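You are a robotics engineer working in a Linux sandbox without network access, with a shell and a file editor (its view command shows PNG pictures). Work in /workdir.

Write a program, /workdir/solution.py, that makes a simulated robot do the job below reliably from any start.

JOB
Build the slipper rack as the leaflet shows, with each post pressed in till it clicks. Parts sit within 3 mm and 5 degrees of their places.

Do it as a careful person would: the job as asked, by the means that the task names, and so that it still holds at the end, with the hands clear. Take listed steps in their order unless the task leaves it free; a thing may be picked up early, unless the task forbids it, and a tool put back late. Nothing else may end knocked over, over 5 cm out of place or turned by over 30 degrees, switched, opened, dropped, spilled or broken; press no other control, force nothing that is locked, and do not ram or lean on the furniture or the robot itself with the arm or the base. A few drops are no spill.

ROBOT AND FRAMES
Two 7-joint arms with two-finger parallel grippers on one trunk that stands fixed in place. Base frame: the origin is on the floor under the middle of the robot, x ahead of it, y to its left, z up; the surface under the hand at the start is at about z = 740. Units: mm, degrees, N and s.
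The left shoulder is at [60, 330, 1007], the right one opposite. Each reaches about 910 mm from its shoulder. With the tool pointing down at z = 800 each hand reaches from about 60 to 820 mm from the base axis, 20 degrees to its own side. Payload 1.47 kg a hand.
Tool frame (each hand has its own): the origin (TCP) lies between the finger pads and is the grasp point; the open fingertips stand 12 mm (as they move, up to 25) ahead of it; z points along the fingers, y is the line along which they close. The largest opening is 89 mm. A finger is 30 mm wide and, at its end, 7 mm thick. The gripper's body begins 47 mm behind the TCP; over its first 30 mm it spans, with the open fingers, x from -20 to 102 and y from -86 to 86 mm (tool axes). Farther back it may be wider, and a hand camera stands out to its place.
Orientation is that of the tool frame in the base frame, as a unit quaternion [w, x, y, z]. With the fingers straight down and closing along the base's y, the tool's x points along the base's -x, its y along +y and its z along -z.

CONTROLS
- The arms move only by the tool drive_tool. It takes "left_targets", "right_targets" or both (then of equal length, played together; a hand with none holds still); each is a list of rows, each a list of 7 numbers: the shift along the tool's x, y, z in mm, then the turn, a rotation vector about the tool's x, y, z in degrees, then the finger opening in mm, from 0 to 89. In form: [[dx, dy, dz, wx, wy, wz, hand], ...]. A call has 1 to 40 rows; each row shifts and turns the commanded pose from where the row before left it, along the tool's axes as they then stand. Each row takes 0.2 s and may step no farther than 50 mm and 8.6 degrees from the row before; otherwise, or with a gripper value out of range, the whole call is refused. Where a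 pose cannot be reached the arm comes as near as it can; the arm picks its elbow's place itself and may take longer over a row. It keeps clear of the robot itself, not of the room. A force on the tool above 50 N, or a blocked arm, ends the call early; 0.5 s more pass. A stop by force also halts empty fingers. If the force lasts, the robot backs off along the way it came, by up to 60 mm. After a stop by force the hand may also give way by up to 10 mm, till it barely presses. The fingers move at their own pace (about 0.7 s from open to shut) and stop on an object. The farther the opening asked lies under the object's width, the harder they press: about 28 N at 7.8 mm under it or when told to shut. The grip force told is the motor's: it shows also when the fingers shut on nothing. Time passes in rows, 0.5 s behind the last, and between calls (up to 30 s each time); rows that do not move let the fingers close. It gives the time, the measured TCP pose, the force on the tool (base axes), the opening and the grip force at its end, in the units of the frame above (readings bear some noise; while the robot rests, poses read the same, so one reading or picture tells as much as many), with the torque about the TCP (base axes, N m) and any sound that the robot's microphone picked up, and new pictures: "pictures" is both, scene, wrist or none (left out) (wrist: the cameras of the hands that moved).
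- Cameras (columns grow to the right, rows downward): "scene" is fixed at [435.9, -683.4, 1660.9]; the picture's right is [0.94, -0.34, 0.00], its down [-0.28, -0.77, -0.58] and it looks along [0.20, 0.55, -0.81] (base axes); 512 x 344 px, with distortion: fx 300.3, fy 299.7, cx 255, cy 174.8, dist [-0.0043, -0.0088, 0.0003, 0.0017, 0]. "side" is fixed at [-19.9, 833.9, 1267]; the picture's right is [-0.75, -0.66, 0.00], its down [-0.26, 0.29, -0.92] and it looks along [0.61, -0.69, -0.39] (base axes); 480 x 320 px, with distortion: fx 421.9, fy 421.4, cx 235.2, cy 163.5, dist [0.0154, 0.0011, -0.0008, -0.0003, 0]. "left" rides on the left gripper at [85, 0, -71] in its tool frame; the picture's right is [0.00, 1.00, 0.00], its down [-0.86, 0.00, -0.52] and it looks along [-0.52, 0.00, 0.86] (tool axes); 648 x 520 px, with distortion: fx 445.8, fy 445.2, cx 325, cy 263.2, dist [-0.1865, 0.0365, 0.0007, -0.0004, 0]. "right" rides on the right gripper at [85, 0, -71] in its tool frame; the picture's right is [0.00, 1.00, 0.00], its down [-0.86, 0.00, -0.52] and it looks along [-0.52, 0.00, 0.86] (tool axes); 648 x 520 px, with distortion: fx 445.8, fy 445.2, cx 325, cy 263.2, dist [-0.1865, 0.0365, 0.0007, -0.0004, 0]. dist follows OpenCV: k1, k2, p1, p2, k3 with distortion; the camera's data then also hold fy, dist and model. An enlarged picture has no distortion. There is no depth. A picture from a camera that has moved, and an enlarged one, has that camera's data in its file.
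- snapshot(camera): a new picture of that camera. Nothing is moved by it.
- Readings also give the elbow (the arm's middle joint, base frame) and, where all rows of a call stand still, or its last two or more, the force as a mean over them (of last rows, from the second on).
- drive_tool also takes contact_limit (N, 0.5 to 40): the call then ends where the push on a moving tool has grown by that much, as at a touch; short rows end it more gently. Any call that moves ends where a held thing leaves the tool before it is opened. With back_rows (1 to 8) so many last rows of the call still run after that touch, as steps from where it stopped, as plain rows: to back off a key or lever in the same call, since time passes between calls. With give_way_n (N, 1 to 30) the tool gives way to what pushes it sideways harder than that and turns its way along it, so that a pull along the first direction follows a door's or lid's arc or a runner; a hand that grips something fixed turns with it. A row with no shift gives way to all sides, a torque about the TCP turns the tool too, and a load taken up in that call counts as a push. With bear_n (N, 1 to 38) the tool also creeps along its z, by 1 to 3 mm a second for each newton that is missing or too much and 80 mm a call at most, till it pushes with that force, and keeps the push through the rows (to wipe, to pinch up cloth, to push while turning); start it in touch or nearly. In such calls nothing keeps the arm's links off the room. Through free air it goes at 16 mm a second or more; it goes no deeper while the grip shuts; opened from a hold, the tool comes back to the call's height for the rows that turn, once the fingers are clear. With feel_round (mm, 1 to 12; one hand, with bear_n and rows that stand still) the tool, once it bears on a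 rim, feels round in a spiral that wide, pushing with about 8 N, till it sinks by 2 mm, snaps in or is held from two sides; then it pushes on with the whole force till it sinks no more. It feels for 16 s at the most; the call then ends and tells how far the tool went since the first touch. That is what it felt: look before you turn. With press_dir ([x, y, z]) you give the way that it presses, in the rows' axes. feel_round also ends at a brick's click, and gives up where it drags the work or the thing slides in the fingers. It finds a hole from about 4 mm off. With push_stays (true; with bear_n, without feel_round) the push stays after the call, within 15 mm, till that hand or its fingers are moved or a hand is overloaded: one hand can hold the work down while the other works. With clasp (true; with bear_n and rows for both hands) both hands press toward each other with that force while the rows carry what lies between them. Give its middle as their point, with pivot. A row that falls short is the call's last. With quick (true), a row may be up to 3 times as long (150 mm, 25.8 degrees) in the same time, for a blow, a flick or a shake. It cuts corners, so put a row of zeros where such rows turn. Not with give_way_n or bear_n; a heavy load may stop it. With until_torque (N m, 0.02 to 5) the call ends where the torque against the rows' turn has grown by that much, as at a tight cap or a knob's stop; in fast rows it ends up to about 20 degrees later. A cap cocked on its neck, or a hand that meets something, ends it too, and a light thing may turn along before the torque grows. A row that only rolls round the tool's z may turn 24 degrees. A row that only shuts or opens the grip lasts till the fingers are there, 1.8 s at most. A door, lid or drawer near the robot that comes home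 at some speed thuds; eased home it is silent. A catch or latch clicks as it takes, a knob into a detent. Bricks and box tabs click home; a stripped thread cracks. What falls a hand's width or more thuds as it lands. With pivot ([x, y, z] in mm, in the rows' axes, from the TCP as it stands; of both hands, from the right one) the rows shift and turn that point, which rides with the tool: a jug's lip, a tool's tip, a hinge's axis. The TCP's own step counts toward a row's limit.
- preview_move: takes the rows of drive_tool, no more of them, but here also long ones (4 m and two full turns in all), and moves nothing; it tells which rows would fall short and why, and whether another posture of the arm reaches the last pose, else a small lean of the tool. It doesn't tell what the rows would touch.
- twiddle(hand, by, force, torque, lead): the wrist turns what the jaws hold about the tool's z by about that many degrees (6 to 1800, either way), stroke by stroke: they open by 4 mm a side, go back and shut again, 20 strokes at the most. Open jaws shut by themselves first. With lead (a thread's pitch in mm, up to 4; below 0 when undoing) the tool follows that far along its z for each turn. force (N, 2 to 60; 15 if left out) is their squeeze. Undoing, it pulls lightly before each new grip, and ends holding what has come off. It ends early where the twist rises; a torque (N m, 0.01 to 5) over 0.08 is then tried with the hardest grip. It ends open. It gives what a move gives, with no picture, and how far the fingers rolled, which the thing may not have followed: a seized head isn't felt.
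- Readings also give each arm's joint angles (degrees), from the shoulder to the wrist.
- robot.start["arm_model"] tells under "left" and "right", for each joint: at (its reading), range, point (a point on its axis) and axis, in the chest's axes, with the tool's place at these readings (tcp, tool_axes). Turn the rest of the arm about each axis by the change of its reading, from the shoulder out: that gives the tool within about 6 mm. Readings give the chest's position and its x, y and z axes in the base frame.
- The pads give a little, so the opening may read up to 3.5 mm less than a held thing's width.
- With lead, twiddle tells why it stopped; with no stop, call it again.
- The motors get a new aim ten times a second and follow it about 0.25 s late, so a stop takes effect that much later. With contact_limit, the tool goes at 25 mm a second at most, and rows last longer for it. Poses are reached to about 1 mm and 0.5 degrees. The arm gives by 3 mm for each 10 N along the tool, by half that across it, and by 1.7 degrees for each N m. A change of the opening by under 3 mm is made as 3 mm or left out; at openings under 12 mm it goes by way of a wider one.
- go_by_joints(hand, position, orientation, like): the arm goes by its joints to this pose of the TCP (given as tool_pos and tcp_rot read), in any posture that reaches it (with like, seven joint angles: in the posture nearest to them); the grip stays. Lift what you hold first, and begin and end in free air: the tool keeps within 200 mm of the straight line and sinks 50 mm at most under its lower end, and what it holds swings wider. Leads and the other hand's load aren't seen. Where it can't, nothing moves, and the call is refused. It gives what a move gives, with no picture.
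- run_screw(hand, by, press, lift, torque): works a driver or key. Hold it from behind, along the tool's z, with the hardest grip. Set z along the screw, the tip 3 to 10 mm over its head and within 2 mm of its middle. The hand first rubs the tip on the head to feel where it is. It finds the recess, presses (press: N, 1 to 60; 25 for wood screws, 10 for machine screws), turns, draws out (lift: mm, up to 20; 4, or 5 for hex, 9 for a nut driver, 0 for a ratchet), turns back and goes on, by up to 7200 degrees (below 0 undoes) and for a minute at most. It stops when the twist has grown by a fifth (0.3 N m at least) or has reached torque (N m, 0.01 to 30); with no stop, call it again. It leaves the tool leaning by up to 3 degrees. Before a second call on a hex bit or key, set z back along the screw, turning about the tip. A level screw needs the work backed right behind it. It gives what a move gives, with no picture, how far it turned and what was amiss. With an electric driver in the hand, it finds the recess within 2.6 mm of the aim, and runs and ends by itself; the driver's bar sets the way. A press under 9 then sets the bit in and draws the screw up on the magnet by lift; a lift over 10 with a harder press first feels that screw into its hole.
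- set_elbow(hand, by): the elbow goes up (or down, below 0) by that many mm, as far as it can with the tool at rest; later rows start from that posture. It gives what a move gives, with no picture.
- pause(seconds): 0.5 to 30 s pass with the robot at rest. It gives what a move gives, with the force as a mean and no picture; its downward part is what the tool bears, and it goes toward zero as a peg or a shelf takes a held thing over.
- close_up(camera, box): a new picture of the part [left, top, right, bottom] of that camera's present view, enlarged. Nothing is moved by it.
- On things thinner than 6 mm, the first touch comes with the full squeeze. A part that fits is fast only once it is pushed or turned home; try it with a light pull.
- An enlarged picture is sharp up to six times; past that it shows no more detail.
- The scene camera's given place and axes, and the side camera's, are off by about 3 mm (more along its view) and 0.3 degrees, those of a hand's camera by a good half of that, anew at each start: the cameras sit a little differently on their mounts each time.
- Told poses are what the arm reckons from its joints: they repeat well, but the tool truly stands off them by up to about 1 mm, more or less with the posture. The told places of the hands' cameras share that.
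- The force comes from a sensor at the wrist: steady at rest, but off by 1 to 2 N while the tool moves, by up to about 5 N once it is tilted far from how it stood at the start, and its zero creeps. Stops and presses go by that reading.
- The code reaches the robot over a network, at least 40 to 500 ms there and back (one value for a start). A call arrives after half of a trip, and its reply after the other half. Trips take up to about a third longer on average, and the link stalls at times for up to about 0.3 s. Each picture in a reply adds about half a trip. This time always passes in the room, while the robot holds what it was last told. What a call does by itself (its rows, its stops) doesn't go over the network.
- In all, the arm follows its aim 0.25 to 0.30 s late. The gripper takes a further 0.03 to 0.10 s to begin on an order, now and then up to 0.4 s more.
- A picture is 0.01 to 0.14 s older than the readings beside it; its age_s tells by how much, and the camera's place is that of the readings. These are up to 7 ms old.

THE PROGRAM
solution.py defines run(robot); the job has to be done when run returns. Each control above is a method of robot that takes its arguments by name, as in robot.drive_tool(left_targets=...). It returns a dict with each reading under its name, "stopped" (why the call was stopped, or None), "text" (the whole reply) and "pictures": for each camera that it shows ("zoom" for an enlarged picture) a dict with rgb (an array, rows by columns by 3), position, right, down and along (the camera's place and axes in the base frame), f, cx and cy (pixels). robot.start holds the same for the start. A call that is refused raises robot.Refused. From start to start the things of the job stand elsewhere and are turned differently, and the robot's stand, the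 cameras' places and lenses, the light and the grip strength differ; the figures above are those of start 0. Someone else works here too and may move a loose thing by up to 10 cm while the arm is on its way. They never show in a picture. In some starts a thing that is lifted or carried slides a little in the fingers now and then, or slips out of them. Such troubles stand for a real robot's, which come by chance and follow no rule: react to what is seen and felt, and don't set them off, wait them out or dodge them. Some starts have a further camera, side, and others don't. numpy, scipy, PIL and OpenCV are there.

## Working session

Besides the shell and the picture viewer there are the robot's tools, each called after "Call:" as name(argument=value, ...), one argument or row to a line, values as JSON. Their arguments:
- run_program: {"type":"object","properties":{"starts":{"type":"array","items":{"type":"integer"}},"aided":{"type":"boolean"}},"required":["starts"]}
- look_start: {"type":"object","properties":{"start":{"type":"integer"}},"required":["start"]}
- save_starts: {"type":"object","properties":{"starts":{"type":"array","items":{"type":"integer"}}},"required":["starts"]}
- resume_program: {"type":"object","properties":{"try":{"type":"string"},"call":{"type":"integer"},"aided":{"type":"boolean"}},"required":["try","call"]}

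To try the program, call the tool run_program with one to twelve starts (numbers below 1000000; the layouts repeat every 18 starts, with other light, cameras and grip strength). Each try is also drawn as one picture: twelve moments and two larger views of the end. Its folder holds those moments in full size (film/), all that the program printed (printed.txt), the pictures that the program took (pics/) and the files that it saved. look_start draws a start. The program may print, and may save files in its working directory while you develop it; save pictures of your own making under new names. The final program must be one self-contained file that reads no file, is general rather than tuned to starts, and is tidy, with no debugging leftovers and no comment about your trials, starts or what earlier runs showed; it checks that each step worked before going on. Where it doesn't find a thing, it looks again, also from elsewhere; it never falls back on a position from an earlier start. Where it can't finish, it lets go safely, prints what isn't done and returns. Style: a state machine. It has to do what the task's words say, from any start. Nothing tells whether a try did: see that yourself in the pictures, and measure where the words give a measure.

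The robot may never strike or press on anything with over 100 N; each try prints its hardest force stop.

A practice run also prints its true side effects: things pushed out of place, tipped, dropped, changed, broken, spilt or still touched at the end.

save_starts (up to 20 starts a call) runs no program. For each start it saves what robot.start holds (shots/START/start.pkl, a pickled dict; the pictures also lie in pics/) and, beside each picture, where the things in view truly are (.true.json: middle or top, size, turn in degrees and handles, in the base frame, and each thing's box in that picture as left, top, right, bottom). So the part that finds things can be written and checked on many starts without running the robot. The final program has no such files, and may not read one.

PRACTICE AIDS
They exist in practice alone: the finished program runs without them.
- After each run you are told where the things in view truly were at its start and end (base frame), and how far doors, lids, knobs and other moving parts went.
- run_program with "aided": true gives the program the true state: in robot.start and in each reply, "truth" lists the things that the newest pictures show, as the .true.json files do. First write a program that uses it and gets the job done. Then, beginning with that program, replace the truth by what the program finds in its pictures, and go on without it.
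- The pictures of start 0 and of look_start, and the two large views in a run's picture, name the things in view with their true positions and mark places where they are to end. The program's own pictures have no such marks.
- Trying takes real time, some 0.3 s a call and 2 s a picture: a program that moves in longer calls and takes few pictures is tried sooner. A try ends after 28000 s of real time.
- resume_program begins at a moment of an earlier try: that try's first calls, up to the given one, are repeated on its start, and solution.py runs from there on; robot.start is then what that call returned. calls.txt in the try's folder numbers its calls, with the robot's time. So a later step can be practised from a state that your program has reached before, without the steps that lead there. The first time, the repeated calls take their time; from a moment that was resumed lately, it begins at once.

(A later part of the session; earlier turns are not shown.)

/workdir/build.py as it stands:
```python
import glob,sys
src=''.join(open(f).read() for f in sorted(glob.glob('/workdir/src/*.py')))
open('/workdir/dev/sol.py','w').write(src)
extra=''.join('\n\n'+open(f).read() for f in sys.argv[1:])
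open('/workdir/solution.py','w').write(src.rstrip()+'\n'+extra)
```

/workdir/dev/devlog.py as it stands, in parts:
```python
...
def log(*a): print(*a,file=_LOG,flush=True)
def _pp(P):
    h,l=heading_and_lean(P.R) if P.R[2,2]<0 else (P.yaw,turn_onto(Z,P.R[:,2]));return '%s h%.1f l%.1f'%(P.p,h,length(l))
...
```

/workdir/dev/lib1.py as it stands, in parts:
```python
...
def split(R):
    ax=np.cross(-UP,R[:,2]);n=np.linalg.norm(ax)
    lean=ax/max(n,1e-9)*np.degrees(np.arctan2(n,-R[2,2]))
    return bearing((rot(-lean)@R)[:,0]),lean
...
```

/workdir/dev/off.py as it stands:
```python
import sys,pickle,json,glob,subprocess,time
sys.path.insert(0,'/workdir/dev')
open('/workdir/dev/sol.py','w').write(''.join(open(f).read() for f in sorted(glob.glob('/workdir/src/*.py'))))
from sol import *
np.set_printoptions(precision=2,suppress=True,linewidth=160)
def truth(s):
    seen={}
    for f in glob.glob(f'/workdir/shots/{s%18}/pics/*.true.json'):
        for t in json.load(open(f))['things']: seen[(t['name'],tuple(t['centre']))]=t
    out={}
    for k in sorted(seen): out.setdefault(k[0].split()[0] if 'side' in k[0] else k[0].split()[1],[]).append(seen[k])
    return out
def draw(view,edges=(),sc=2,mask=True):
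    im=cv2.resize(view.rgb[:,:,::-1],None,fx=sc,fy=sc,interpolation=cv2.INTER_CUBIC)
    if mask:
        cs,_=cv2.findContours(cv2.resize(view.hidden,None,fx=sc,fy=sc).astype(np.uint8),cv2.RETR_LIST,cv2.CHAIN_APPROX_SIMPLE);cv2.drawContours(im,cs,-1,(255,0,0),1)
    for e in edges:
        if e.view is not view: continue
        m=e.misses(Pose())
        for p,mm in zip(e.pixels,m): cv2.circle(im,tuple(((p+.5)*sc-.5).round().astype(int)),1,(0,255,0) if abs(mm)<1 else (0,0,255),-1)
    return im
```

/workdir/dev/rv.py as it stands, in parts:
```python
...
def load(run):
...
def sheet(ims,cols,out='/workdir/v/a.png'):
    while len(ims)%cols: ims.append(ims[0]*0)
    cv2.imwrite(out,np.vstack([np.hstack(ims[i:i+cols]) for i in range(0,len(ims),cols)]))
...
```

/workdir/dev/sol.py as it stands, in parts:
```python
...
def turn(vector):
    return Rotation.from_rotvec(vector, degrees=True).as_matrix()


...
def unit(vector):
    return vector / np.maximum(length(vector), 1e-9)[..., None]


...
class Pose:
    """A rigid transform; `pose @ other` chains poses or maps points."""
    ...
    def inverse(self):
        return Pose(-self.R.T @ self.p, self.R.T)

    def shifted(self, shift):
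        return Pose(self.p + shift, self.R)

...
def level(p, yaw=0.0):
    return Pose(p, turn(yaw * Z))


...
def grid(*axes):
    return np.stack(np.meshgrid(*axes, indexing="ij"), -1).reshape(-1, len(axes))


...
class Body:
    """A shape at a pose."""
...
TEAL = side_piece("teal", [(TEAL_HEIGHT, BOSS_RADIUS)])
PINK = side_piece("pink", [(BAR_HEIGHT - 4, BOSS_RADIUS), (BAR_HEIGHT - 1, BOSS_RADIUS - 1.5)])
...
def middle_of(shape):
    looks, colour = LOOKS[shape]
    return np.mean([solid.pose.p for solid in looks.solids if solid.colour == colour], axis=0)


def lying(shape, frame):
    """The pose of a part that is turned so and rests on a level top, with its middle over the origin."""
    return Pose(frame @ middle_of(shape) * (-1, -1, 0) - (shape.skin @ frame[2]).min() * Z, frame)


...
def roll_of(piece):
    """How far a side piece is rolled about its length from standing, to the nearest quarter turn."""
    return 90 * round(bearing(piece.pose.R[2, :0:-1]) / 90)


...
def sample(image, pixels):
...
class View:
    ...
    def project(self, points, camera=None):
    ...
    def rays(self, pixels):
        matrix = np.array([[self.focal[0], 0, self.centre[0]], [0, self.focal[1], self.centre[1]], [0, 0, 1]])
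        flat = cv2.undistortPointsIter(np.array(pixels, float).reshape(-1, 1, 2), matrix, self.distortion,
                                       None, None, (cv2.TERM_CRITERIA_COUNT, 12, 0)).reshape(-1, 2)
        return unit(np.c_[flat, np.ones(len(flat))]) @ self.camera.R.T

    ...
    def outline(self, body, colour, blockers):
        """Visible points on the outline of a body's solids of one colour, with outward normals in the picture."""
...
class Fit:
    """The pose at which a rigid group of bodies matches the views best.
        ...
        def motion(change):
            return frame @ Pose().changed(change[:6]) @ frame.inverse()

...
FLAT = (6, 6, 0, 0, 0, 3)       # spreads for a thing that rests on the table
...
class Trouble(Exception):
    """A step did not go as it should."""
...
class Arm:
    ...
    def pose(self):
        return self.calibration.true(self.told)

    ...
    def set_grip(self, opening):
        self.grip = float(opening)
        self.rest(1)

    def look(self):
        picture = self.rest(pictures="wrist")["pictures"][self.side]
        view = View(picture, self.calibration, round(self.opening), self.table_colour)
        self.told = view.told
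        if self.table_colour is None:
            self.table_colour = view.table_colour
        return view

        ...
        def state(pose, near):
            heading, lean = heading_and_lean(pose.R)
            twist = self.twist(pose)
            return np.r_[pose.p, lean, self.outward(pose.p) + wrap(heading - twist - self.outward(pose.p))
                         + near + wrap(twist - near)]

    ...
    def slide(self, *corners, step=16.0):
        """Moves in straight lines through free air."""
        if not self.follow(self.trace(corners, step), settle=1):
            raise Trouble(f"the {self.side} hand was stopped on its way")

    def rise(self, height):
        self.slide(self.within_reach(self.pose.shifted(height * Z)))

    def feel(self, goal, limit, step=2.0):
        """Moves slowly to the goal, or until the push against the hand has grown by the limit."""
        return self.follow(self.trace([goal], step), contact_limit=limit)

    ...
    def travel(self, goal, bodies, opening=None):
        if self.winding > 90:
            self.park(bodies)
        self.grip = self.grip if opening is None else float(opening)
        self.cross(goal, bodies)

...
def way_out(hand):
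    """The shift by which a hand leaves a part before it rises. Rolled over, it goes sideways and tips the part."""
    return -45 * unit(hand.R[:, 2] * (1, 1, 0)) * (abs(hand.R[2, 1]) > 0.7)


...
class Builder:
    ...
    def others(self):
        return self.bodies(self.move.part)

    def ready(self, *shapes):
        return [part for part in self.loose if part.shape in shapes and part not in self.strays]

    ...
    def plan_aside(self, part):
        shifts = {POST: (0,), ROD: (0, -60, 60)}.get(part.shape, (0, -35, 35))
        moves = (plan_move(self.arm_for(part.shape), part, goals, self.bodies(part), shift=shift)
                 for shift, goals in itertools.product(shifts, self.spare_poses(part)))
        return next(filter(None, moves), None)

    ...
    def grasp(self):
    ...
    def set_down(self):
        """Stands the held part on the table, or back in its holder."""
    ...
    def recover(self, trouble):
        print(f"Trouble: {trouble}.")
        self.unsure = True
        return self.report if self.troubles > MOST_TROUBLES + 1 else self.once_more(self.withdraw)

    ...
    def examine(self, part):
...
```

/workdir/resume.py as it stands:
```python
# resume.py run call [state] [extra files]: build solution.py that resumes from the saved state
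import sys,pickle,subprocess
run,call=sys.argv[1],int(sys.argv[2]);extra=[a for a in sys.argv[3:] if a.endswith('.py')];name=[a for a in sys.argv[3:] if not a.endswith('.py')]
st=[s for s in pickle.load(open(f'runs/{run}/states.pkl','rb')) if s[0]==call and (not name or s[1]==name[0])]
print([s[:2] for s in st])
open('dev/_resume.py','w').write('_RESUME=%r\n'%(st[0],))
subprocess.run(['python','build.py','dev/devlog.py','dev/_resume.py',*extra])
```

```bash
cd /workdir; cat > dev/x1.py <<'EOF'
def until(b,state,end):
    while state and state!=end:
        try: state=state()
        except Trouble as t: state=b.recover(t)
def topple(b,part,d):
    global way_to_lay,spare_spots
    w,s=way_to_lay,spare_spots
    way_to_lay=lambda part: Pose(30*Z,turn((roll_of(part)+d)*X))@Pose(-middle_of(part.shape))
    spare_spots=lambda *a: s(*a[:4],0)
    if part not in b.strays: b.strays.append(part)
    b.examine(part)
    b.move=b.plan_aside(part)
    way_to_lay,spare_spots=w,s
    log('TOPPLE',part.shape.name,d,b.move is not None)
    if b.move: b.grasp();b.set_down()
def experiment(b):
    b.strays=[]
    for a in (b.left,b.right): a.table_colour=None
    until(b,b.survey,b.choose)
    for shape,ds in ((PINK,(57,)),(TEAL,(57,)),(PINK,(-57,-57)),(TEAL,(-57,-57))):
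        b.troubles=0
        part=b.ready(shape)[0]
        for d in ds: topple(b,part,d)
        until(b,b.recover(Trouble('test')),b.choose)
EOF
python resume.py 020_start46 69 choose dev/x1.py
```

```text
[(69, 'choose')]
```

Call:
resume_program(
  try="020_start46",
  call=69,
)

```text
start 46: the program ran to its end; ended at 1196 s after 354 calls; force stops 0; side effects: none; picture: runs/022_start46/film.png
truly, at the start (base frame, mm): rack base middle [665.0, 82.0, 753.0], turned 111.0 degrees; teal side piece middle [441.0, 380.0, 761.0], turned 1.0 degrees; teal side piece middle [547.0, 534.0, 761.0], turned 168.0 degrees; shelf rod middle [625.0, -146.0, 762.0], turned 90.0 degrees; shelf rod middle [625.0, -184.0, 762.0], turned 90.0 degrees; shelf rod middle [625.0, -226.0, 762.0], turned 90.0 degrees; pink side piece middle [868.0, 544.0, 754.0], turned -93.0 degrees; pink side piece middle [635.0, 499.0, 754.0], turned -163.0 degrees; shelf rod middle [625.0, -266.0, 762.0], turned 90.0 degrees; shelf rod middle [625.0, -304.0, 762.0], turned 90.0 degrees; shelf rod middle [625.0, -344.0, 762.0], turned 90.0 degrees; rack post middle [720.0, 470.0, 799.0], turned -90.0 degrees; rack post middle [720.0, 420.0, 799.0], turned -90.0 degrees; rack post middle [720.0, 370.0, 799.0], turned -90.0 degrees; rack post middle [720.0, 320.0, 799.0], turned -90.0 degrees; rack post middle [770.0, 470.0, 799.0], turned -90.0 degrees
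truly, at the end (base frame, mm): rack base middle [517.0, 106.0, 753.0], turned 90.0 degrees; teal side piece middle [524.0, 451.0, 754.0], turned 139.0 degrees; teal side piece middle [514.0, 600.0, 754.0], turned 120.0 degrees; shelf rod middle [625.0, -146.0, 762.0], turned 90.0 degrees; shelf rod middle [625.0, -184.0, 762.0], turned 90.0 degrees; shelf rod middle [625.0, -226.0, 762.0], turned 90.0 degrees; pink side piece middle [649.0, 689.0, 754.0], turned 88.0 degrees; pink side piece middle [635.0, 499.0, 754.0], turned -163.0 degrees; shelf rod middle [625.0, -266.0, 762.0], turned 90.0 degrees; shelf rod middle [625.0, -304.0, 762.0], turned 90.0 degrees; shelf rod middle [625.0, -344.0, 762.0], turned 90.0 degrees; rack post middle [720.0, 470.0, 799.0], turned -90.0 degrees; rack post middle [720.0, 420.0, 799.0], turned -90.0 degrees; rack post middle [720.0, 370.0, 799.0], turned -90.0 degrees; rack post middle [720.0, 320.0, 799.0], turned -90.0 degrees; rack post middle [770.0, 470.0, 799.0], turned -90.0 degrees
Trouble: test.
Trouble: test.
Trouble: the fingers missed the teal.
Not done: 8 x post not in place, 6 x rod not in place, 2 x teal not in place, 2 x pink not in place.
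Trouble: test.
Trouble: test.
Trouble: the fingers missed the teal.
```

```bash
cd /workdir; r=$(ls -d runs/* | tail -1); grep -v '#' $r/log.txt | grep -v 'presence' | cut -c1-150 | tail -n +10 | head -120
```

```text
   fit v[5, 6] pink pink+black [-0.1  1.3 -0.6 -0.1 -0.2  0.1  0.1] share 0.93 n 611 [868.  544.7 753.8] h177.1 l0.2
   fit v[5, 6] pink pink+black [ 0.1  2.6  4.1 -0.  -0.1  0.1  0.1] share 0.69 n 525 [867.8 543.4 757.6] h177.1 l0.1
   fit v[5, 6] pink pink+black [ -0.5   2.5  -2.  -10.3   0.1   0.1  -0.7] share 0.51 n 391 [868.4 543.4 750.8] h177.1 l10.3
   fit v[5, 6] pink pink+black [ 3.4  0.6 -3.8  7.6 -0.1  0.1 -0.6] share 0.41 n 300 [864.6 545.6 750.4] h177.1 l7.6
   stray pink mid [868.  544.7 753.8] axis [-10.    0.5   0. ] roll 0 notch 0.39
TOPPLE pink 57 True
> grasp t 248.9 call 89
> set_down t 262.4 call 93
> recover t 278.7 call 100 test
> withdraw t 278.7 call 100
> survey t 280.6 call 101
   fit v[9] base black [-1.4 -1.2  0.   0.   0.   0.1  0. ] share 1.00 n 281 [517.2 104.6 740. ] h90.1 l0.0
   fit v[11] holder wood [ 0.4 -2.1  0.   0.   0.   0.3 -0.1] share 0.69 n 142 [746.1 394.4 740. ] h90.3 l0.0
   fit v[7] rods steel [ 2.2  0.4  0.   0.   0.  -0.1 -0.2] share 0.77 n 513 [ 626.2 -243.6  740. ] h-0.1 l0.0
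   fit v[10] teal teal [ 3.6 -0.4  0.   0.   0.   0.1 -0.4] share 1.00 n 218 [549.1 533.4 740. ] h78.1 l0.0
   fit v[9] teal teal [-1.1  0.5  0.   0.   0.   1.1 -0.4] share 0.91 n 214 [439.5 378.9 740. ] h91.1 l0.0
   fit v[10] pink pink [-1.4 -0.7  0.   0.   0.  -0.3  1.6] share 0.78 n 167 [629.4 696.6 740. ] h176.7 l0.0
   fit v[11] pink pink [ 1.7  2.7  0.   0.   0.   2.1 -1.9] share 0.86 n 196 [632.9 496.9 740. ] h107.1 l0.0
> tidy t 319.1 call 116
   fit v[12, 13] pink pink+black [-2.4 -1.   2.9  0.2  0.1 -0.2  1.3] share 0.59 n 396 [630.5 696.8 757.3] h176.8 l0.2
   fit v[12, 13] pink pink+black [ 0.3  0.4  8.   0.4  0.1 -0.2  1.2] share 0.70 n 543 [627.7 695.6 761.6] h176.8 l0.4
   fit v[12, 13] pink pink+black [ 0.   0.9  2.5 -7.4  0.1 -0.2 -0.6] share 0.76 n 598 [627.9 695.1 755.4] h176.8 l7.4
   fit v[12, 13] pink pink+black [-0.  -1.7  2.5  7.9  0.1 -0.2 -0.6] share 0.52 n 406 [628.1 697.7 756.7] h176.8 l7.9
   stray pink mid [627.9 695.1 755.4] axis [-10.    0.6  -0. ] roll 83 notch 0.04
> grasp t 332.4 call 120
> set_down t 345.5 call 124
> tidy t 359.9 call 130
   fit v[14, 15] pink pink+black [-1.7  0.4  1.9  2.4  0.2 -1.2  1.3] share 0.72 n 452 [650.3 686.2 756.3] h4.8 l2.4
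   fit v[14, 15] pink pink+black [-0.2  1.8  7.6  1.9  0.1 -1.2  1.4] share 0.61 n 448 [651.6 687.7 761.1] h4.8 l1.9
   fit v[14, 15] pink pink+black [-0.5  2.4  1.9 -5.6  0.2 -1.2 -0.3] share 0.53 n 397 [651.2 688.4 754.7] h4.8 l5.6
   fit v[14, 15] pink pink+black [-0.5 -0.3  2.6  8.1  0.1 -1.2 -0.7] share 0.72 n 536 [651.5 685.7 756.8] h4.8 l8.1
   stray pink mid [651.5 685.7 756.8] axis [10.   0.8 -0. ] roll -82 notch -0.06
> grasp t 368.7 call 134
> set_down t 381.9 call 138
> tidy t 396.7 call 144
   fit v[16, 17] pink pink+black [-0.9  1.7  2.2  2.4  0.1 -0.1  1.3] share 0.73 n 460 [649.1 687.7 756.7] h-0.1 l2.4
   fit v[16, 17] pink pink+black [-0.7  3.   7.8  2.1  0.  -0.1  1.4] share 0.61 n 452 [649.3 689.  761.4] h-0.1 l2.1
   fit v[16, 17] pink pink+black [ 0.   3.7  2.  -5.5 -0.  -0.1 -0.3] share 0.53 n 440 [650.  689.7 754.8] h-0.1 l5.5
   fit v[16, 17] pink pink+black [ 0.1  0.9  2.9  8.   0.1 -0.2 -0.8] share 0.72 n 540 [650.1 686.9 757. ] h-0.2 l8.0
   stray pink mid [649.1 687.7 756.7] axis [10. -0. -0.] roll 2 notch 0.48
> arrange t 405.4 call 148
   fit v[18, 19] teal teal+black [-0.8  2.5  4.5  5.4  0.5  0.3 -1.7] share 0.82 n 572 [547.4 533.7 761.4] h78.3 l5.5
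   fit v[18, 19] teal teal+black [-0.8  3.1 -9.   0.6  0.1  0.4 -0.2] share 0.66 n 483 [546.8 533.8 756. ] h78.4 l0.6
   fit v[18, 19] teal teal+black [  7.5   0.4  -2.  -11.3  -0.2   0.4  -0.9] share 0.55 n 448 [551.1 541.4 750.6] h78.5 l11.3
   fit v[18, 19] teal teal+black [ 5.8  2.7 -4.8 -0.3  0.1  0.3 -0.5] share 0.35 n 251 [548.5 540.2 749.5] h78.3 l0.3
   stray teal mid [547.4 533.7 761.4] axis [ 2.   9.8 -0.1] roll 5 notch 0.22
TOPPLE teal 57 True
> grasp t 418.1 call 153
> set_down t 443.3 call 159
> recover t 460.9 call 165 test
> withdraw t 460.9 call 165
> survey t 462.9 call 166
   fit v[22] base black [-1.1 -1.6  0.   0.   0.   0.1  0. ] share 1.00 n 281 [517.6 104.9 740. ] h90.1 l0.0
   fit v[24] holder wood [-0.1 -2.1  0.   0.   0.   0.4 -0.1] share 0.66 n 136 [746.1 393.9 740. ] h90.4 l0.0
   fit v[20] rods steel [ 2.2  0.2  0.   0.   0.  -0.1 -0.2] share 0.78 n 518 [ 626.2 -243.8  740. ] h-0.1 l0.0
   fit v[22] teal teal [-0.9  0.1  0.   0.   0.   1.  -0.4] share 0.92 n 216 [439.9 379.1 740. ] h91.0 l0.0
   fit v[23] teal teal [-1.2  0.2  0.   0.   0.  -0.7  2.4] share 0.78 n 176 [544.8 605.6 740. ] h26.3 l0.0
   fit v[23] pink pink [-1.1  0.9  0.   0.   0.  -0.4  1.5] share 0.78 n 189 [646.9 688.9 740. ] h-0.4 l0.0
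   fit v[24] pink pink [ 1.3  2.7  0.   0.   0.   2.1 -1.9] share 0.82 n 188 [633.  496.5 740. ] h107.1 l0.0
> tidy t 499.5 call 180
   fit v[25, 26] teal teal+black [ 0.   1.   1.4  0.3 -0.1 -0.5  1.8] share 0.65 n 440 [545.6 604.9 758.3] h26.5 l0.3
   fit v[25, 26] teal teal+black [-4.3  2.8 -6.8  0.1 -0.2 -0.6  1.8] share 0.51 n 377 [540.9 604.6 758.2] h26.4 l0.3
   fit v[25, 26] teal teal+black [ 0.6  1.5 -0.5  0.1  0.1 -0.5  0.7] share 0.57 n 412 [545.9 605.7 752.2] h26.5 l0.2
   fit v[25, 26] teal teal+black [ 0.4  2.4 -0.  -0.3 -0.1 -0.5  0.5] share 0.67 n 475 [545.3 606.3 754.3] h26.5 l0.3
   stray teal mid [545.3 606.3 754.3] axis [8.9 4.5 0. ] roll -90 notch -0.05
> grasp t 514.2 call 184
> set_down t 527.4 call 188
> tidy t 542.6 call 194
   fit v[27, 28] teal teal+black [ 0.5  0.9  0.1  2.5  0.1 -0.6  1.8] share 0.65 n 419 [546.1 605.  757. ] h23.4 l2.5
   fit v[27, 28] teal teal+black [-4.7  2.8 -7.7  1.6 -0.3 -0.5  1.9] share 0.54 n 379 [540.5 604.6 757.3] h23.5 l1.6
   fit v[27, 28] teal teal+black [ 1.2  1.4 -0.9  0.2  0.2 -0.5  0.6] share 0.56 n 398 [546.5 605.8 751.7] h23.5 l0.3
   fit v[27, 28] teal teal+black [ 0.9  2.3 -0.6 -0.3  0.  -0.5  0.4] share 0.69 n 476 [545.9 606.4 753.7] h23.5 l0.3
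   stray teal mid [545.9 606.4 753.7] axis [ 9.2  4.  -0. ] roll -90 notch -0.06
> grasp t 558.8 call 200
> set_down t 572.1 call 204
> tidy t 587.3 call 210
   fit v[29, 30] teal teal+black [-1.2  0.9 -0.1  3.  -0.   0.6  1.8] share 0.65 n 418 [544.5 606.3 756.9] h24.6 l3.0
   fit v[29, 30] teal teal+black [ 5.3  2.8 -7.9  2.   0.4  0.6  1.9] share 0.54 n 381 [549.7 610.7 757.2] h24.6 l2.1
   fit v[29, 30] teal teal+black [-0.6  1.4 -1.1  0.1  0.   0.7  0.7] share 0.55 n 391 [544.9 607.  751.6] h24.7 l0.1
   fit v[29, 30] teal teal+black [-0.8  2.   0.5 -3.1 -0.1  0.6  0. ] share 0.69 n 478 [544.5 607.5 754.8] h24.6 l3.1
   stray teal mid [544.5 607.5 754.8] axis [9.1 4.2 0. ] roll -93 notch -0.05
> grasp t 603.6 call 216
> set_down t 618.8 call 221
> tidy t 634.0 call 227
   fit v[31, 32] teal teal+black [0.1 0.3 0.1 3.3 0.  0.5 1.7] share 0.65 n 419 [515.9 596.4 757.1] h30.5 l3.3
   fit v[31, 32] teal teal+black [-5.4  2.2 -7.3  1.9 -0.2  0.6  1.9] share 0.52 n 371 [510.2 595.2 757.8] h30.6 l2.0
   fit v[31, 32] teal teal+black [ 0.6  0.4  1.4 -3.6 -0.2  0.6 -0. ] share 0.53 n 376 [516.3 596.7 754.1] h30.6 l3.6
   fit v[31, 32] teal teal+black [ 0.5  1.6  0.9 -2.6  0.   0.6  0. ] share 0.71 n 495 [515.7 597.6 755.2] h30.6 l2.6
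   stray teal mid [515.7 597.6 755.2] axis [ 8.6  5.1 -0. ] roll -93 notch -0.02
> grasp t 643.1 call 231
> set_down t 657.4 call 235
> tidy t 672.6 call 241
   fit v[33, 34] teal teal+black [-1.5 -0.4 -6.   9.4 -3.2  0.7  0.9] share 0.47 n 302 [514.9 596.9 750.9] h30.4 l10.0
   fit v[33, 34] teal teal+black [ 4.9  2.7 -7.   2.2  0.3 -0.2  1.9] share 0.52 n 371 [519.  602.8 758. ] h29.8 l2.2
   fit v[33, 34] teal teal+black [-1.4  1.4 -0.3  0.4 -0.1 -0.2  0.6] share 0.58 n 411 [514.1 598.5 752.3] h29.8 l0.4
   fit v[33, 34] teal teal+black [-1.4  2.2  0.  -0.1  0.  -0.2  0.5] share 0.69 n 483 [513.7 599.2 754.4] h29.8 l0.1
   stray teal mid [513.7 599.2 754.4] axis [ 8.7  5.  -0. ] roll -90 notch -0.03
> grasp t 690.4 call 248
> set_down t 703.9 call 252
> tidy t 719.1 call 258
   fit v[35, 36] teal teal+black [-0.7  0.1 -0.1  2.8 -0.  -1.4  1.7] share 0.65 n 420 [545.3 605.8 756.9] h25.6 l2.8
   fit v[35, 36] teal teal+black [-6.   2.2 -7.8  1.6 -0.4 -1.3  1.9] share 0.52 n 370 [539.7 605.2 757.3] h25.7 l1.7
   fit v[35, 36] teal teal+black [-0.   0.7 -1.1  0.3 -0.  -1.3  0.6] share 0.55 n 385 [545.7 606.6 751.6] h25.7 l0.3
   fit v[35, 36] teal teal+black [-0.1  1.5 -0.2 -1.1  0.1 -1.3  0.3] share 0.68 n 470 [545.3 607.3 754.1] h25.7 l1.1
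   stray teal mid [545.3 607.3 754.1] axis [ 9.   4.3 -0. ] roll -91 notch -0.03
> grasp t 735.1 call 264
> set_down t 748.8 call 268
> tidy t 764.5 call 274
   fit v[37, 38] teal teal+black [-0.8  0.3  0.1  3.7 -0.2  0.8  1.7] share 0.66 n 424 [545.2 608.  757.1] h27.8 l3.7
   fit v[37, 38] teal teal+black [ 4.8  2.3 -7.2  2.2  0.3  0.8  1.9] share 0.52 n 371 [549.2 612.3 757.9] h27.8 l2.3
   fit v[37, 38] teal teal+black [-0.6  0.4  1.3 -3.5 -0.4  0.7  0. ] share 0.52 n 367 [545.2 608.1 754. ] h27.7 l3.5
   fit v[37, 38] teal teal+black [-0.6  1.5  0.9 -2.7 -0.2  0.8  0.1] share 0.70 n 490 [544.8 609.1 755.2] h27.8 l2.7
   stray teal mid [544.8 609.1 755.2] axis [8.8 4.7 0. ] roll -93 notch -0.02
> grasp t 773.5 call 278
> set_down t 787.6 call 282
> tidy t 802.7 call 288
   fit v[39, 40] teal teal+black [ -0.7  -2.  -12.5  11.1   0.    0.2   0.8] share 0.71 n 604 [516.4 594.  744.4] h30.2 l11.1
   fit v[39, 40] teal teal+black [-4.6  2.4 -7.1  2.2 -0.3  0.2  1.9] share 0.53 n 380 [510.8 595.8 758. ] h30.2 l2.2
   fit v[39, 40] teal teal+black [-0.   1.  -0.1 -0.  -0.4  0.1  0.5] share 0.54 n 386 [515.5 596.9 752.6] h30.1 l0.4
   fit v[39, 40] teal teal+black [ 0.1  1.8  0.3 -0.6  0.   0.2  0.4] share 0.68 n 476 [515.1 597.6 754.6] h30.2 l0.6
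```

```bash
cd /workdir; cat > dev/crop.py <<'EOF'
from rv import *
# crop.py run idx,idx cols scale : crops around picture centre, long axis horizontal not enforced
vs=load(sys.argv[1]);ims=[]
for i in sys.argv[2].split(','):
    v=vs[int(i)];sc=float(sys.argv[4])
    w,h=(int(x) for x in (sys.argv[5:7] or (300,400)))
    im=cv2.resize(v.rgb[260-h//2:260+h//2,324-w//2:324+w//2,::-1],None,fx=sc,fy=sc,interpolation=cv2.INTER_CUBIC);cv2.putText(im,i,(3,14),0,.5,(0,0,255),1);ims.append(im)
sheet(ims,int(sys.argv[3]))
EOF
python dev/crop.py 022_start46 12,13,14,15,25,26,27,28 4 1.1 330 380
```

```text
(no output)
```

View /workdir/v/a.png

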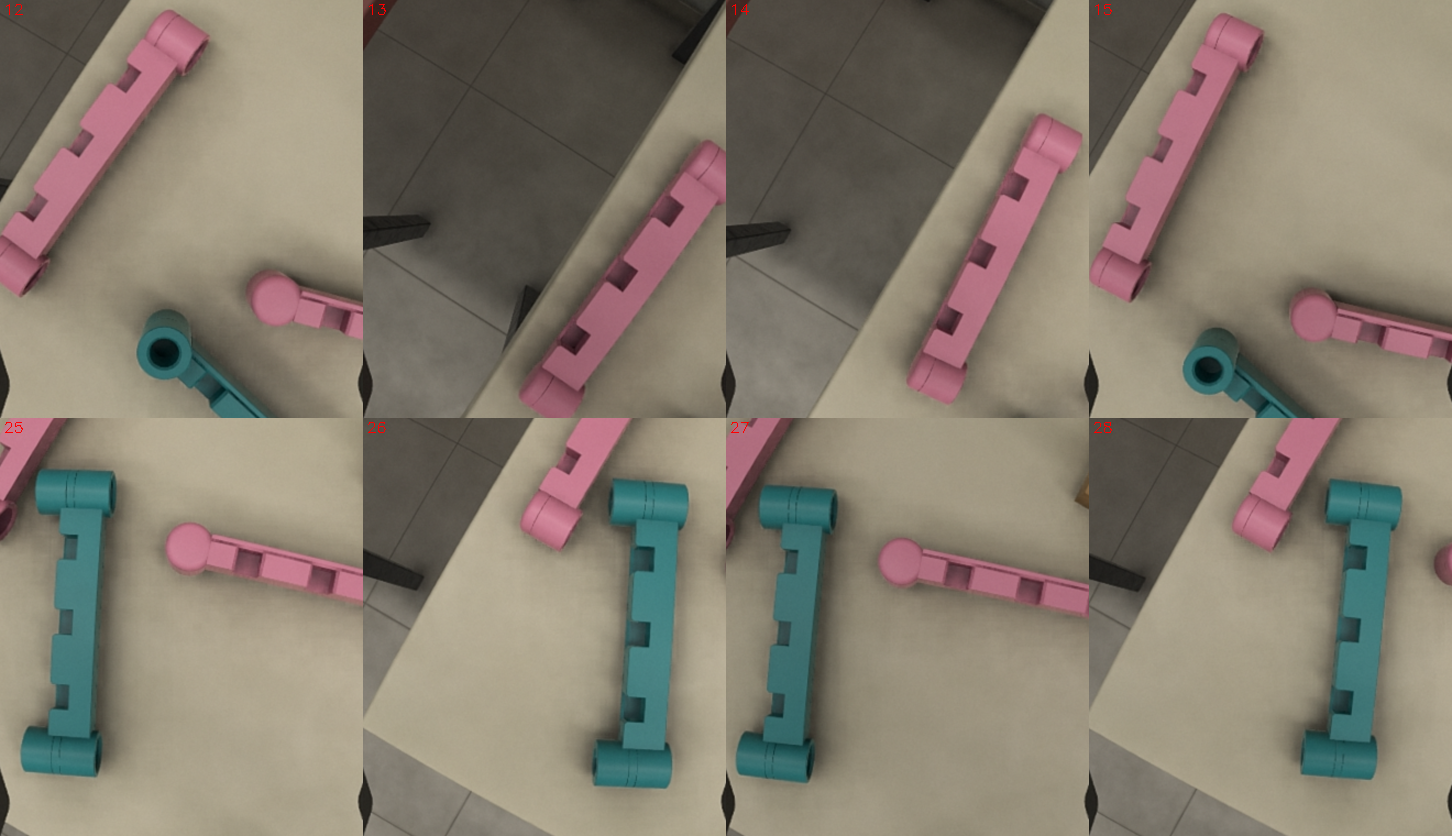

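```bash
cd /workdir; cat > dev/t22.py <<'EOF'
from rv import *
vs=load('022_start46')
def rect(v,pose,z,sc=5,w=100,h=32):
    # rectified picture of the plane through the piece
    xs=np.arange(-w,w,1/sc);ys=np.arange(-h,h,1/sc)
    pts=pose@grid(ys,xs,[z])[:,[1,0,2]]
    return sample(v.rgb.astype(np.float32),v.project(pts)).reshape(len(ys),len(xs),3)[:,:,::-1].clip(0,255).astype(np.uint8).copy()
ims=[]
for shape,ix,mid,yaw,roll in ((PINK,(14,15),(651,686),4.8,-90),(TEAL,(25,26),(545.3,606.3),26.5,-90),(PINK,(16,17),(649,687.7),0,0),(TEAL,(18,19),(547.4,533.7),78.3,0)):
    spot=level((*mid,740),yaw);way=lying(shape,turn(roll*X));pose=spot@way
    views=[vs[i] for i in ix]
    f=Fit(views,[Body(shape,pose)],[shape.name],spot,FLAT);pose=f.motion@pose;spot=f.pose;print(f.share,f.change)
    for v in views:
        im=rect(v,spot,22,7)
        pts,pix,_=v.outline(Body(shape,pose),shape.name,())
        r=v.rays(pix);q=v.camera.p+r*((762-v.camera.p[2])/r[:,2])[:,None];q=spot.inverse()@q
        for x,y,_ in q: cv2.circle(im,(int((x+100)*7),int((y+32)*7)),1,(0,255,255),-1)
        ims.append(im[:,:800])
sheet([cv2.resize(i,None,fx=.8,fy=.8,interpolation=cv2.INTER_AREA) for i in ims],2)
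EOF
python dev/t22.py
```

```text
0.7221418234442837 [ 0.16 -1.    0.    0.    0.    0.01  0.48]
0.6765119549929677 [0.05 0.02 0.   0.   0.   0.01 0.47]
0.5652866242038217 [ 0.35  0.41  0.    0.    0.   -0.11  0.84]
0.8506787330316742 [-0.19 -1.03  0.    0.    0.    0.1  -0.07]
```

View /workdir/v/a.png

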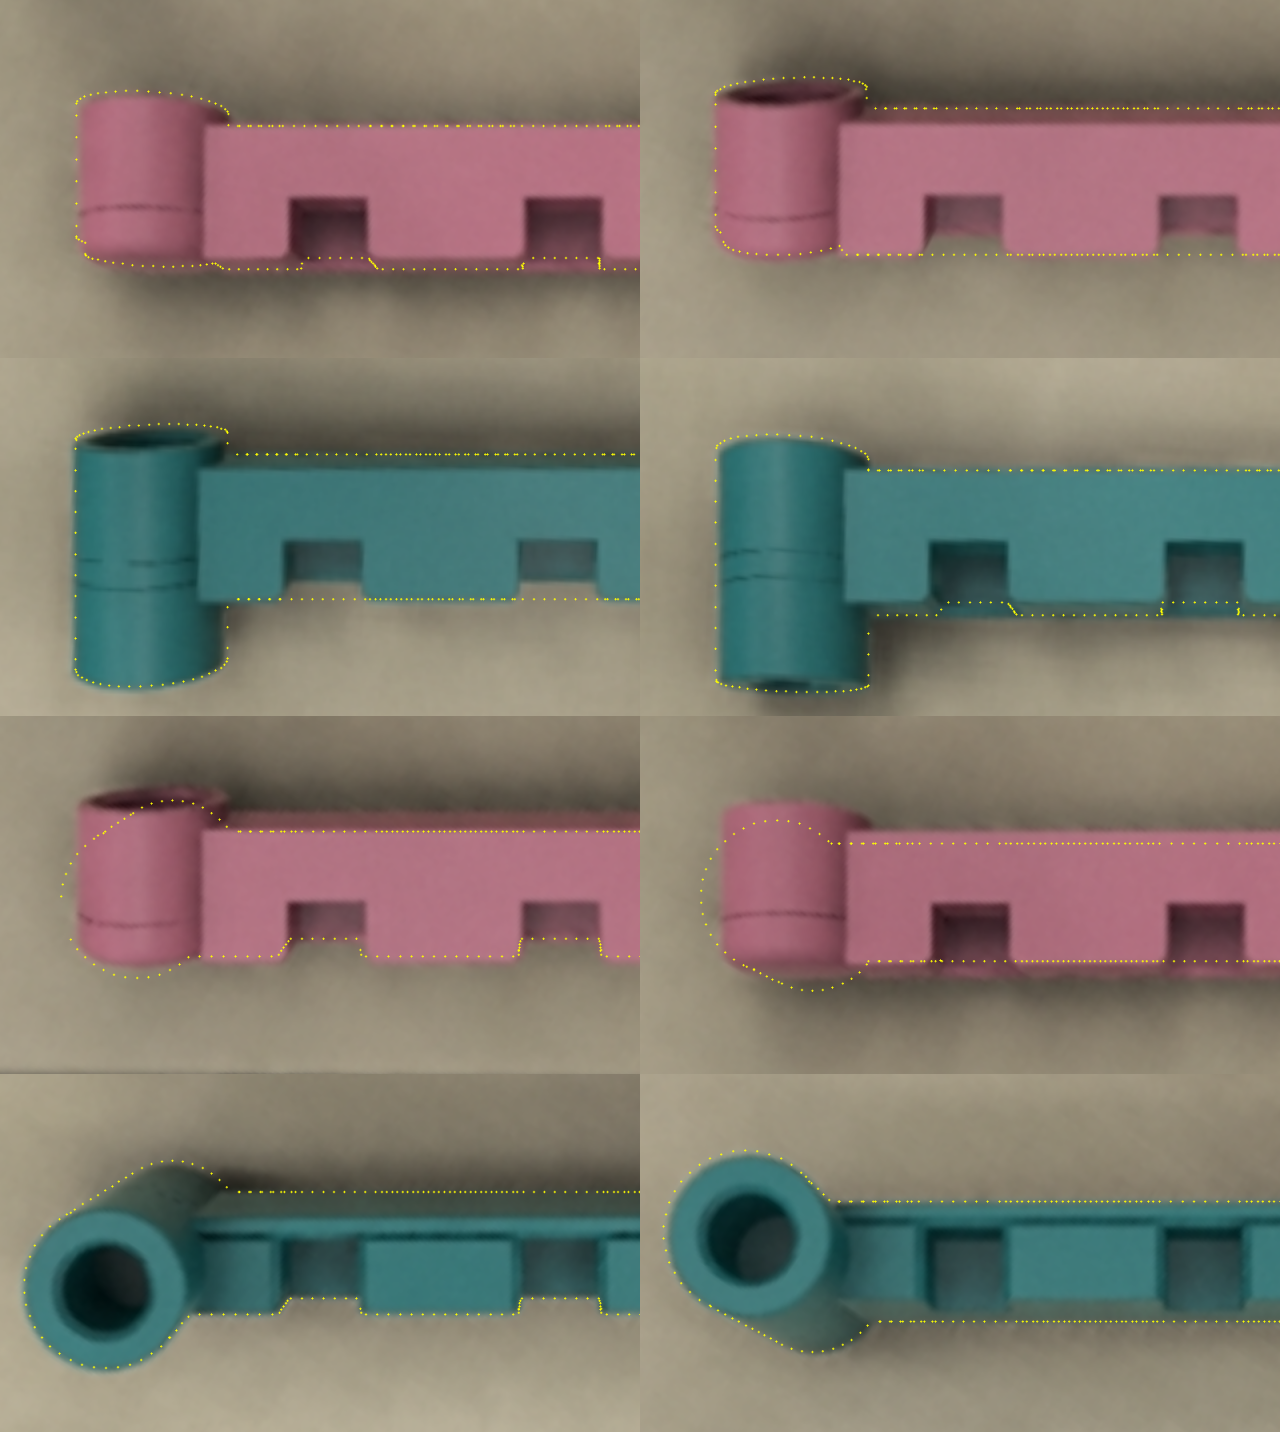

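```bash
cd /workdir; cat > dev/x1.py <<'EOF'
def experiment(b):
    move,arm,part=b.move,b.left,b.move.part
    b.grasp()
    goal=move.goal@arm.held.pose.inverse()
    log('hold',arm.held.pose.p,'goal',_pp(goal))
    arm.travel(goal.shifted(55*Z),b.others())
    arm.look()
    arm.feel(goal.shifted(8*Z),7,4.0);arm.feel(goal.shifted(-12*Z),4,1.5)
    arm.look()
    arm.slide(arm.pose.shifted(2*Z))
    arm.held=None;arm.set_grip(27)
    arm.look()
    out=unit(way_out(arm.pose))
    for d in (6,6,6,10,20):
        arm.slide(arm.pose.shifted(d*out),step=3.0);arm.look()
    arm.rise(45)
EOF
python resume.py 022_start46 184 grasp dev/x1.py
```

```text
[(184, 'grasp')]
```

Call:
resume_program(
  try="022_start46",
  call=184,
)

```text
start 46: the program ran to its end; ended at 561 s after 23 calls; force stops 0; side effects: none; picture: runs/023_start46/film.png
truly, at the start (base frame, mm): rack base middle [665.0, 82.0, 753.0], turned 111.0 degrees; teal side piece middle [441.0, 380.0, 761.0], turned 1.0 degrees; teal side piece middle [547.0, 534.0, 761.0], turned 168.0 degrees; shelf rod middle [625.0, -146.0, 762.0], turned 90.0 degrees; shelf rod middle [625.0, -184.0, 762.0], turned 90.0 degrees; shelf rod middle [625.0, -226.0, 762.0], turned 90.0 degrees; pink side piece middle [868.0, 544.0, 754.0], turned -93.0 degrees; pink side piece middle [635.0, 499.0, 754.0], turned -163.0 degrees; shelf rod middle [625.0, -266.0, 762.0], turned 90.0 degrees; shelf rod middle [625.0, -304.0, 762.0], turned 90.0 degrees; shelf rod middle [625.0, -344.0, 762.0], turned 90.0 degrees; rack post middle [720.0, 470.0, 799.0], turned -90.0 degrees; rack post middle [720.0, 420.0, 799.0], turned -90.0 degrees; rack post middle [720.0, 370.0, 799.0], turned -90.0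 degrees; rack post middle [720.0, 320.0, 799.0], turned -90.0 degrees; rack post middle [770.0, 470.0, 799.0], turned -90.0 degrees
truly, at the end (base frame, mm): rack base middle [517.0, 106.0, 753.0], turned 90.0 degrees; teal side piece middle [441.0, 380.0, 761.0], turned 1.0 degrees; teal side piece middle [542.0, 611.0, 754.0], turned 115.0 degrees; shelf rod middle [625.0, -146.0, 762.0], turned 90.0 degrees; shelf rod middle [625.0, -184.0, 762.0], turned 90.0 degrees; shelf rod middle [625.0, -226.0, 762.0], turned 90.0 degrees; pink side piece middle [649.0, 688.0, 754.0], turned 89.0 degrees; pink side piece middle [635.0, 499.0, 754.0], turned -163.0 degrees; shelf rod middle [625.0, -266.0, 762.0], turned 90.0 degrees; shelf rod middle [625.0, -304.0, 762.0], turned 90.0 degrees; shelf rod middle [625.0, -344.0, 762.0], turned 90.0 degrees; rack post middle [720.0, 470.0, 799.0], turned -90.0 degrees; rack post middle [720.0, 420.0, 799.0], turned -90.0 degrees; rack post middle [720.0, 370.0, 799.0], turned -90.0 degrees; rack post middle [720.0, 320.0, 799.0], turned -90.0 degrees; rack post middle [770.0, 470.0, 799.0], turned -90.0 degrees
```

```bash
cd /workdir; r=$(ls runs | tail -1); cut -c1-170 runs/$r/log.txt | head -30; python dev/crop.py $r 0,1,2,3,4,5,6,7 4 0.7 500 520
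```

```text
> grasp t 0 call 184
    #185 l n9 [516.8 607.2 821.2] h24.4 l23.0 F [-0.6  0.2 -0.5] w 31.5 J -16 18 -17 126 48 25 -50 
    #186 l n13 [536.7 607.6 775.6] h24.4 l23.1 F [-0.4  0.2 -0.3] w 31.5 J -19 26 -12 122 56 22 -55 
    #187 l n1 [536.8 608.1 777.8] h24.4 l23.1 F [-0.5  0.1  3.3] w 25.5 J -19 26 -12 122 56 22 -55 
    #188 l n6 [535.8 607.1 815.3] h24.4 l23.0 F [-0.3  0.2 -1.4] w 25.5 J -16 21 -16 123 49 25 -48 
hold [ 0.  16.  23.3] goal [551.7 580.4 779.3] h18.3 l57.6
    #189 l n13 [551.7 580.6 834.4] h18.3 l57.8 F [-0.9  0.3 -0.7] w 25.5 J 51 61 -68 119 -7 32 22 
    #190 l n2 [551.6 580.7 834.3] h18.3 l57.8 F [-0.9  0.7 -0.4] w 25.2 J 51 61 -68 119 -7 32 22 
    #191 l n12 [552.1 579.6 787.8] h18.5 l57.3 F [-0.4  0.5 -0.5] w 25.2 J 48 65 -63 117 -5 29 25 
    #192 l n14 [552.4 580.7 773. ] h18.0 l57.6 F [-0.6  0.8  1.2] w 25.2 J 46 67 -62 116 -5 29 26 ['stopped in row 13 (left hand): the force o']
    #193 l n2 [552.3 580.7 773.1] h18.0 l57.6 F [-0.7  0.8  0.8] w 25.2 J 46 67 -62 116 -5 29 26 
    #194 l n2 [552.3 579.9 775. ] h18.1 l57.5 F [-0.9  0.8 -0.5] w 25.2 J 47 67 -62 116 -5 29 26 
    #195 l n1 [552.3 580.  775. ] h18.1 l57.5 F [-0.5  0.8  0.1] w 26.9 J 47 67 -62 116 -5 29 26 
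    #196 l n2 [552.3 580.  775. ] h18.1 l57.5 F [-0.8  0.7 -0.2] w 26.9 J 47 67 -62 116 -5 29 26 
    #197 l n4 [552.3 574.1 774.8] h18.1 l57.5 F [-0.9  0.8  0. ] w 26.9 J 47 67 -62 116 -5 30 26 
    #198 l n2 [552.6 574.  774.8] h18.1 l57.5 F [-0.7  0.7  0. ] w 26.9 J 47 67 -62 116 -5 30 26 
    #199 l n4 [553.1 568.  774.9] h18.1 l57.5 F [-0.8  0.7 -0.1] w 26.9 J 48 66 -62 116 -5 31 27 
    #200 l n2 [553.2 568.  774.9] h18.1 l57.5 F [-0.8  0.6  0. ] w 26.9 J 48 66 -62 116 -5 31 27 
    #201 l n4 [554.4 562.  774.8] h18.1 l57.5 F [-0.9  0.6  0. ] w 26.9 J 49 66 -62 116 -5 31 27 
    #202 l n2 [554.3 562.1 774.8] h18.1 l57.5 F [-0.8  0.7  0.1] w 26.9 J 49 66 -62 116 -5 31 27 
    #203 l n5 [555.1 552.2 775. ] h18.1 l57.5 F [-0.8  0.9  0.1] w 26.9 J 50 66 -62 116 -5 32 27 
    #204 l n2 [555.1 552.3 775. ] h18.1 l57.5 F [-0.8  0.7  0.2] w 26.9 J 50 66 -62 116 -5 32 27 
    #205 l n8 [557.2 533.  775.1] h18.1 l57.5 F [-0.8  0.8  0. ] w 26.9 J 52 66 -62 116 -4 35 28 
    #206 l n2 [557.1 533.2 775.1] h18.1 l57.5 F [-0.7  0.8  0.1] w 26.9 J 52 66 -62 116 -4 35 28 
    #207 l n4 [556.9 532.2 820.3] h18.1 l57.5 F [-0.5  0.6  0. ] w 26.9 J 55 61 -66 117 -6 37 26 
```

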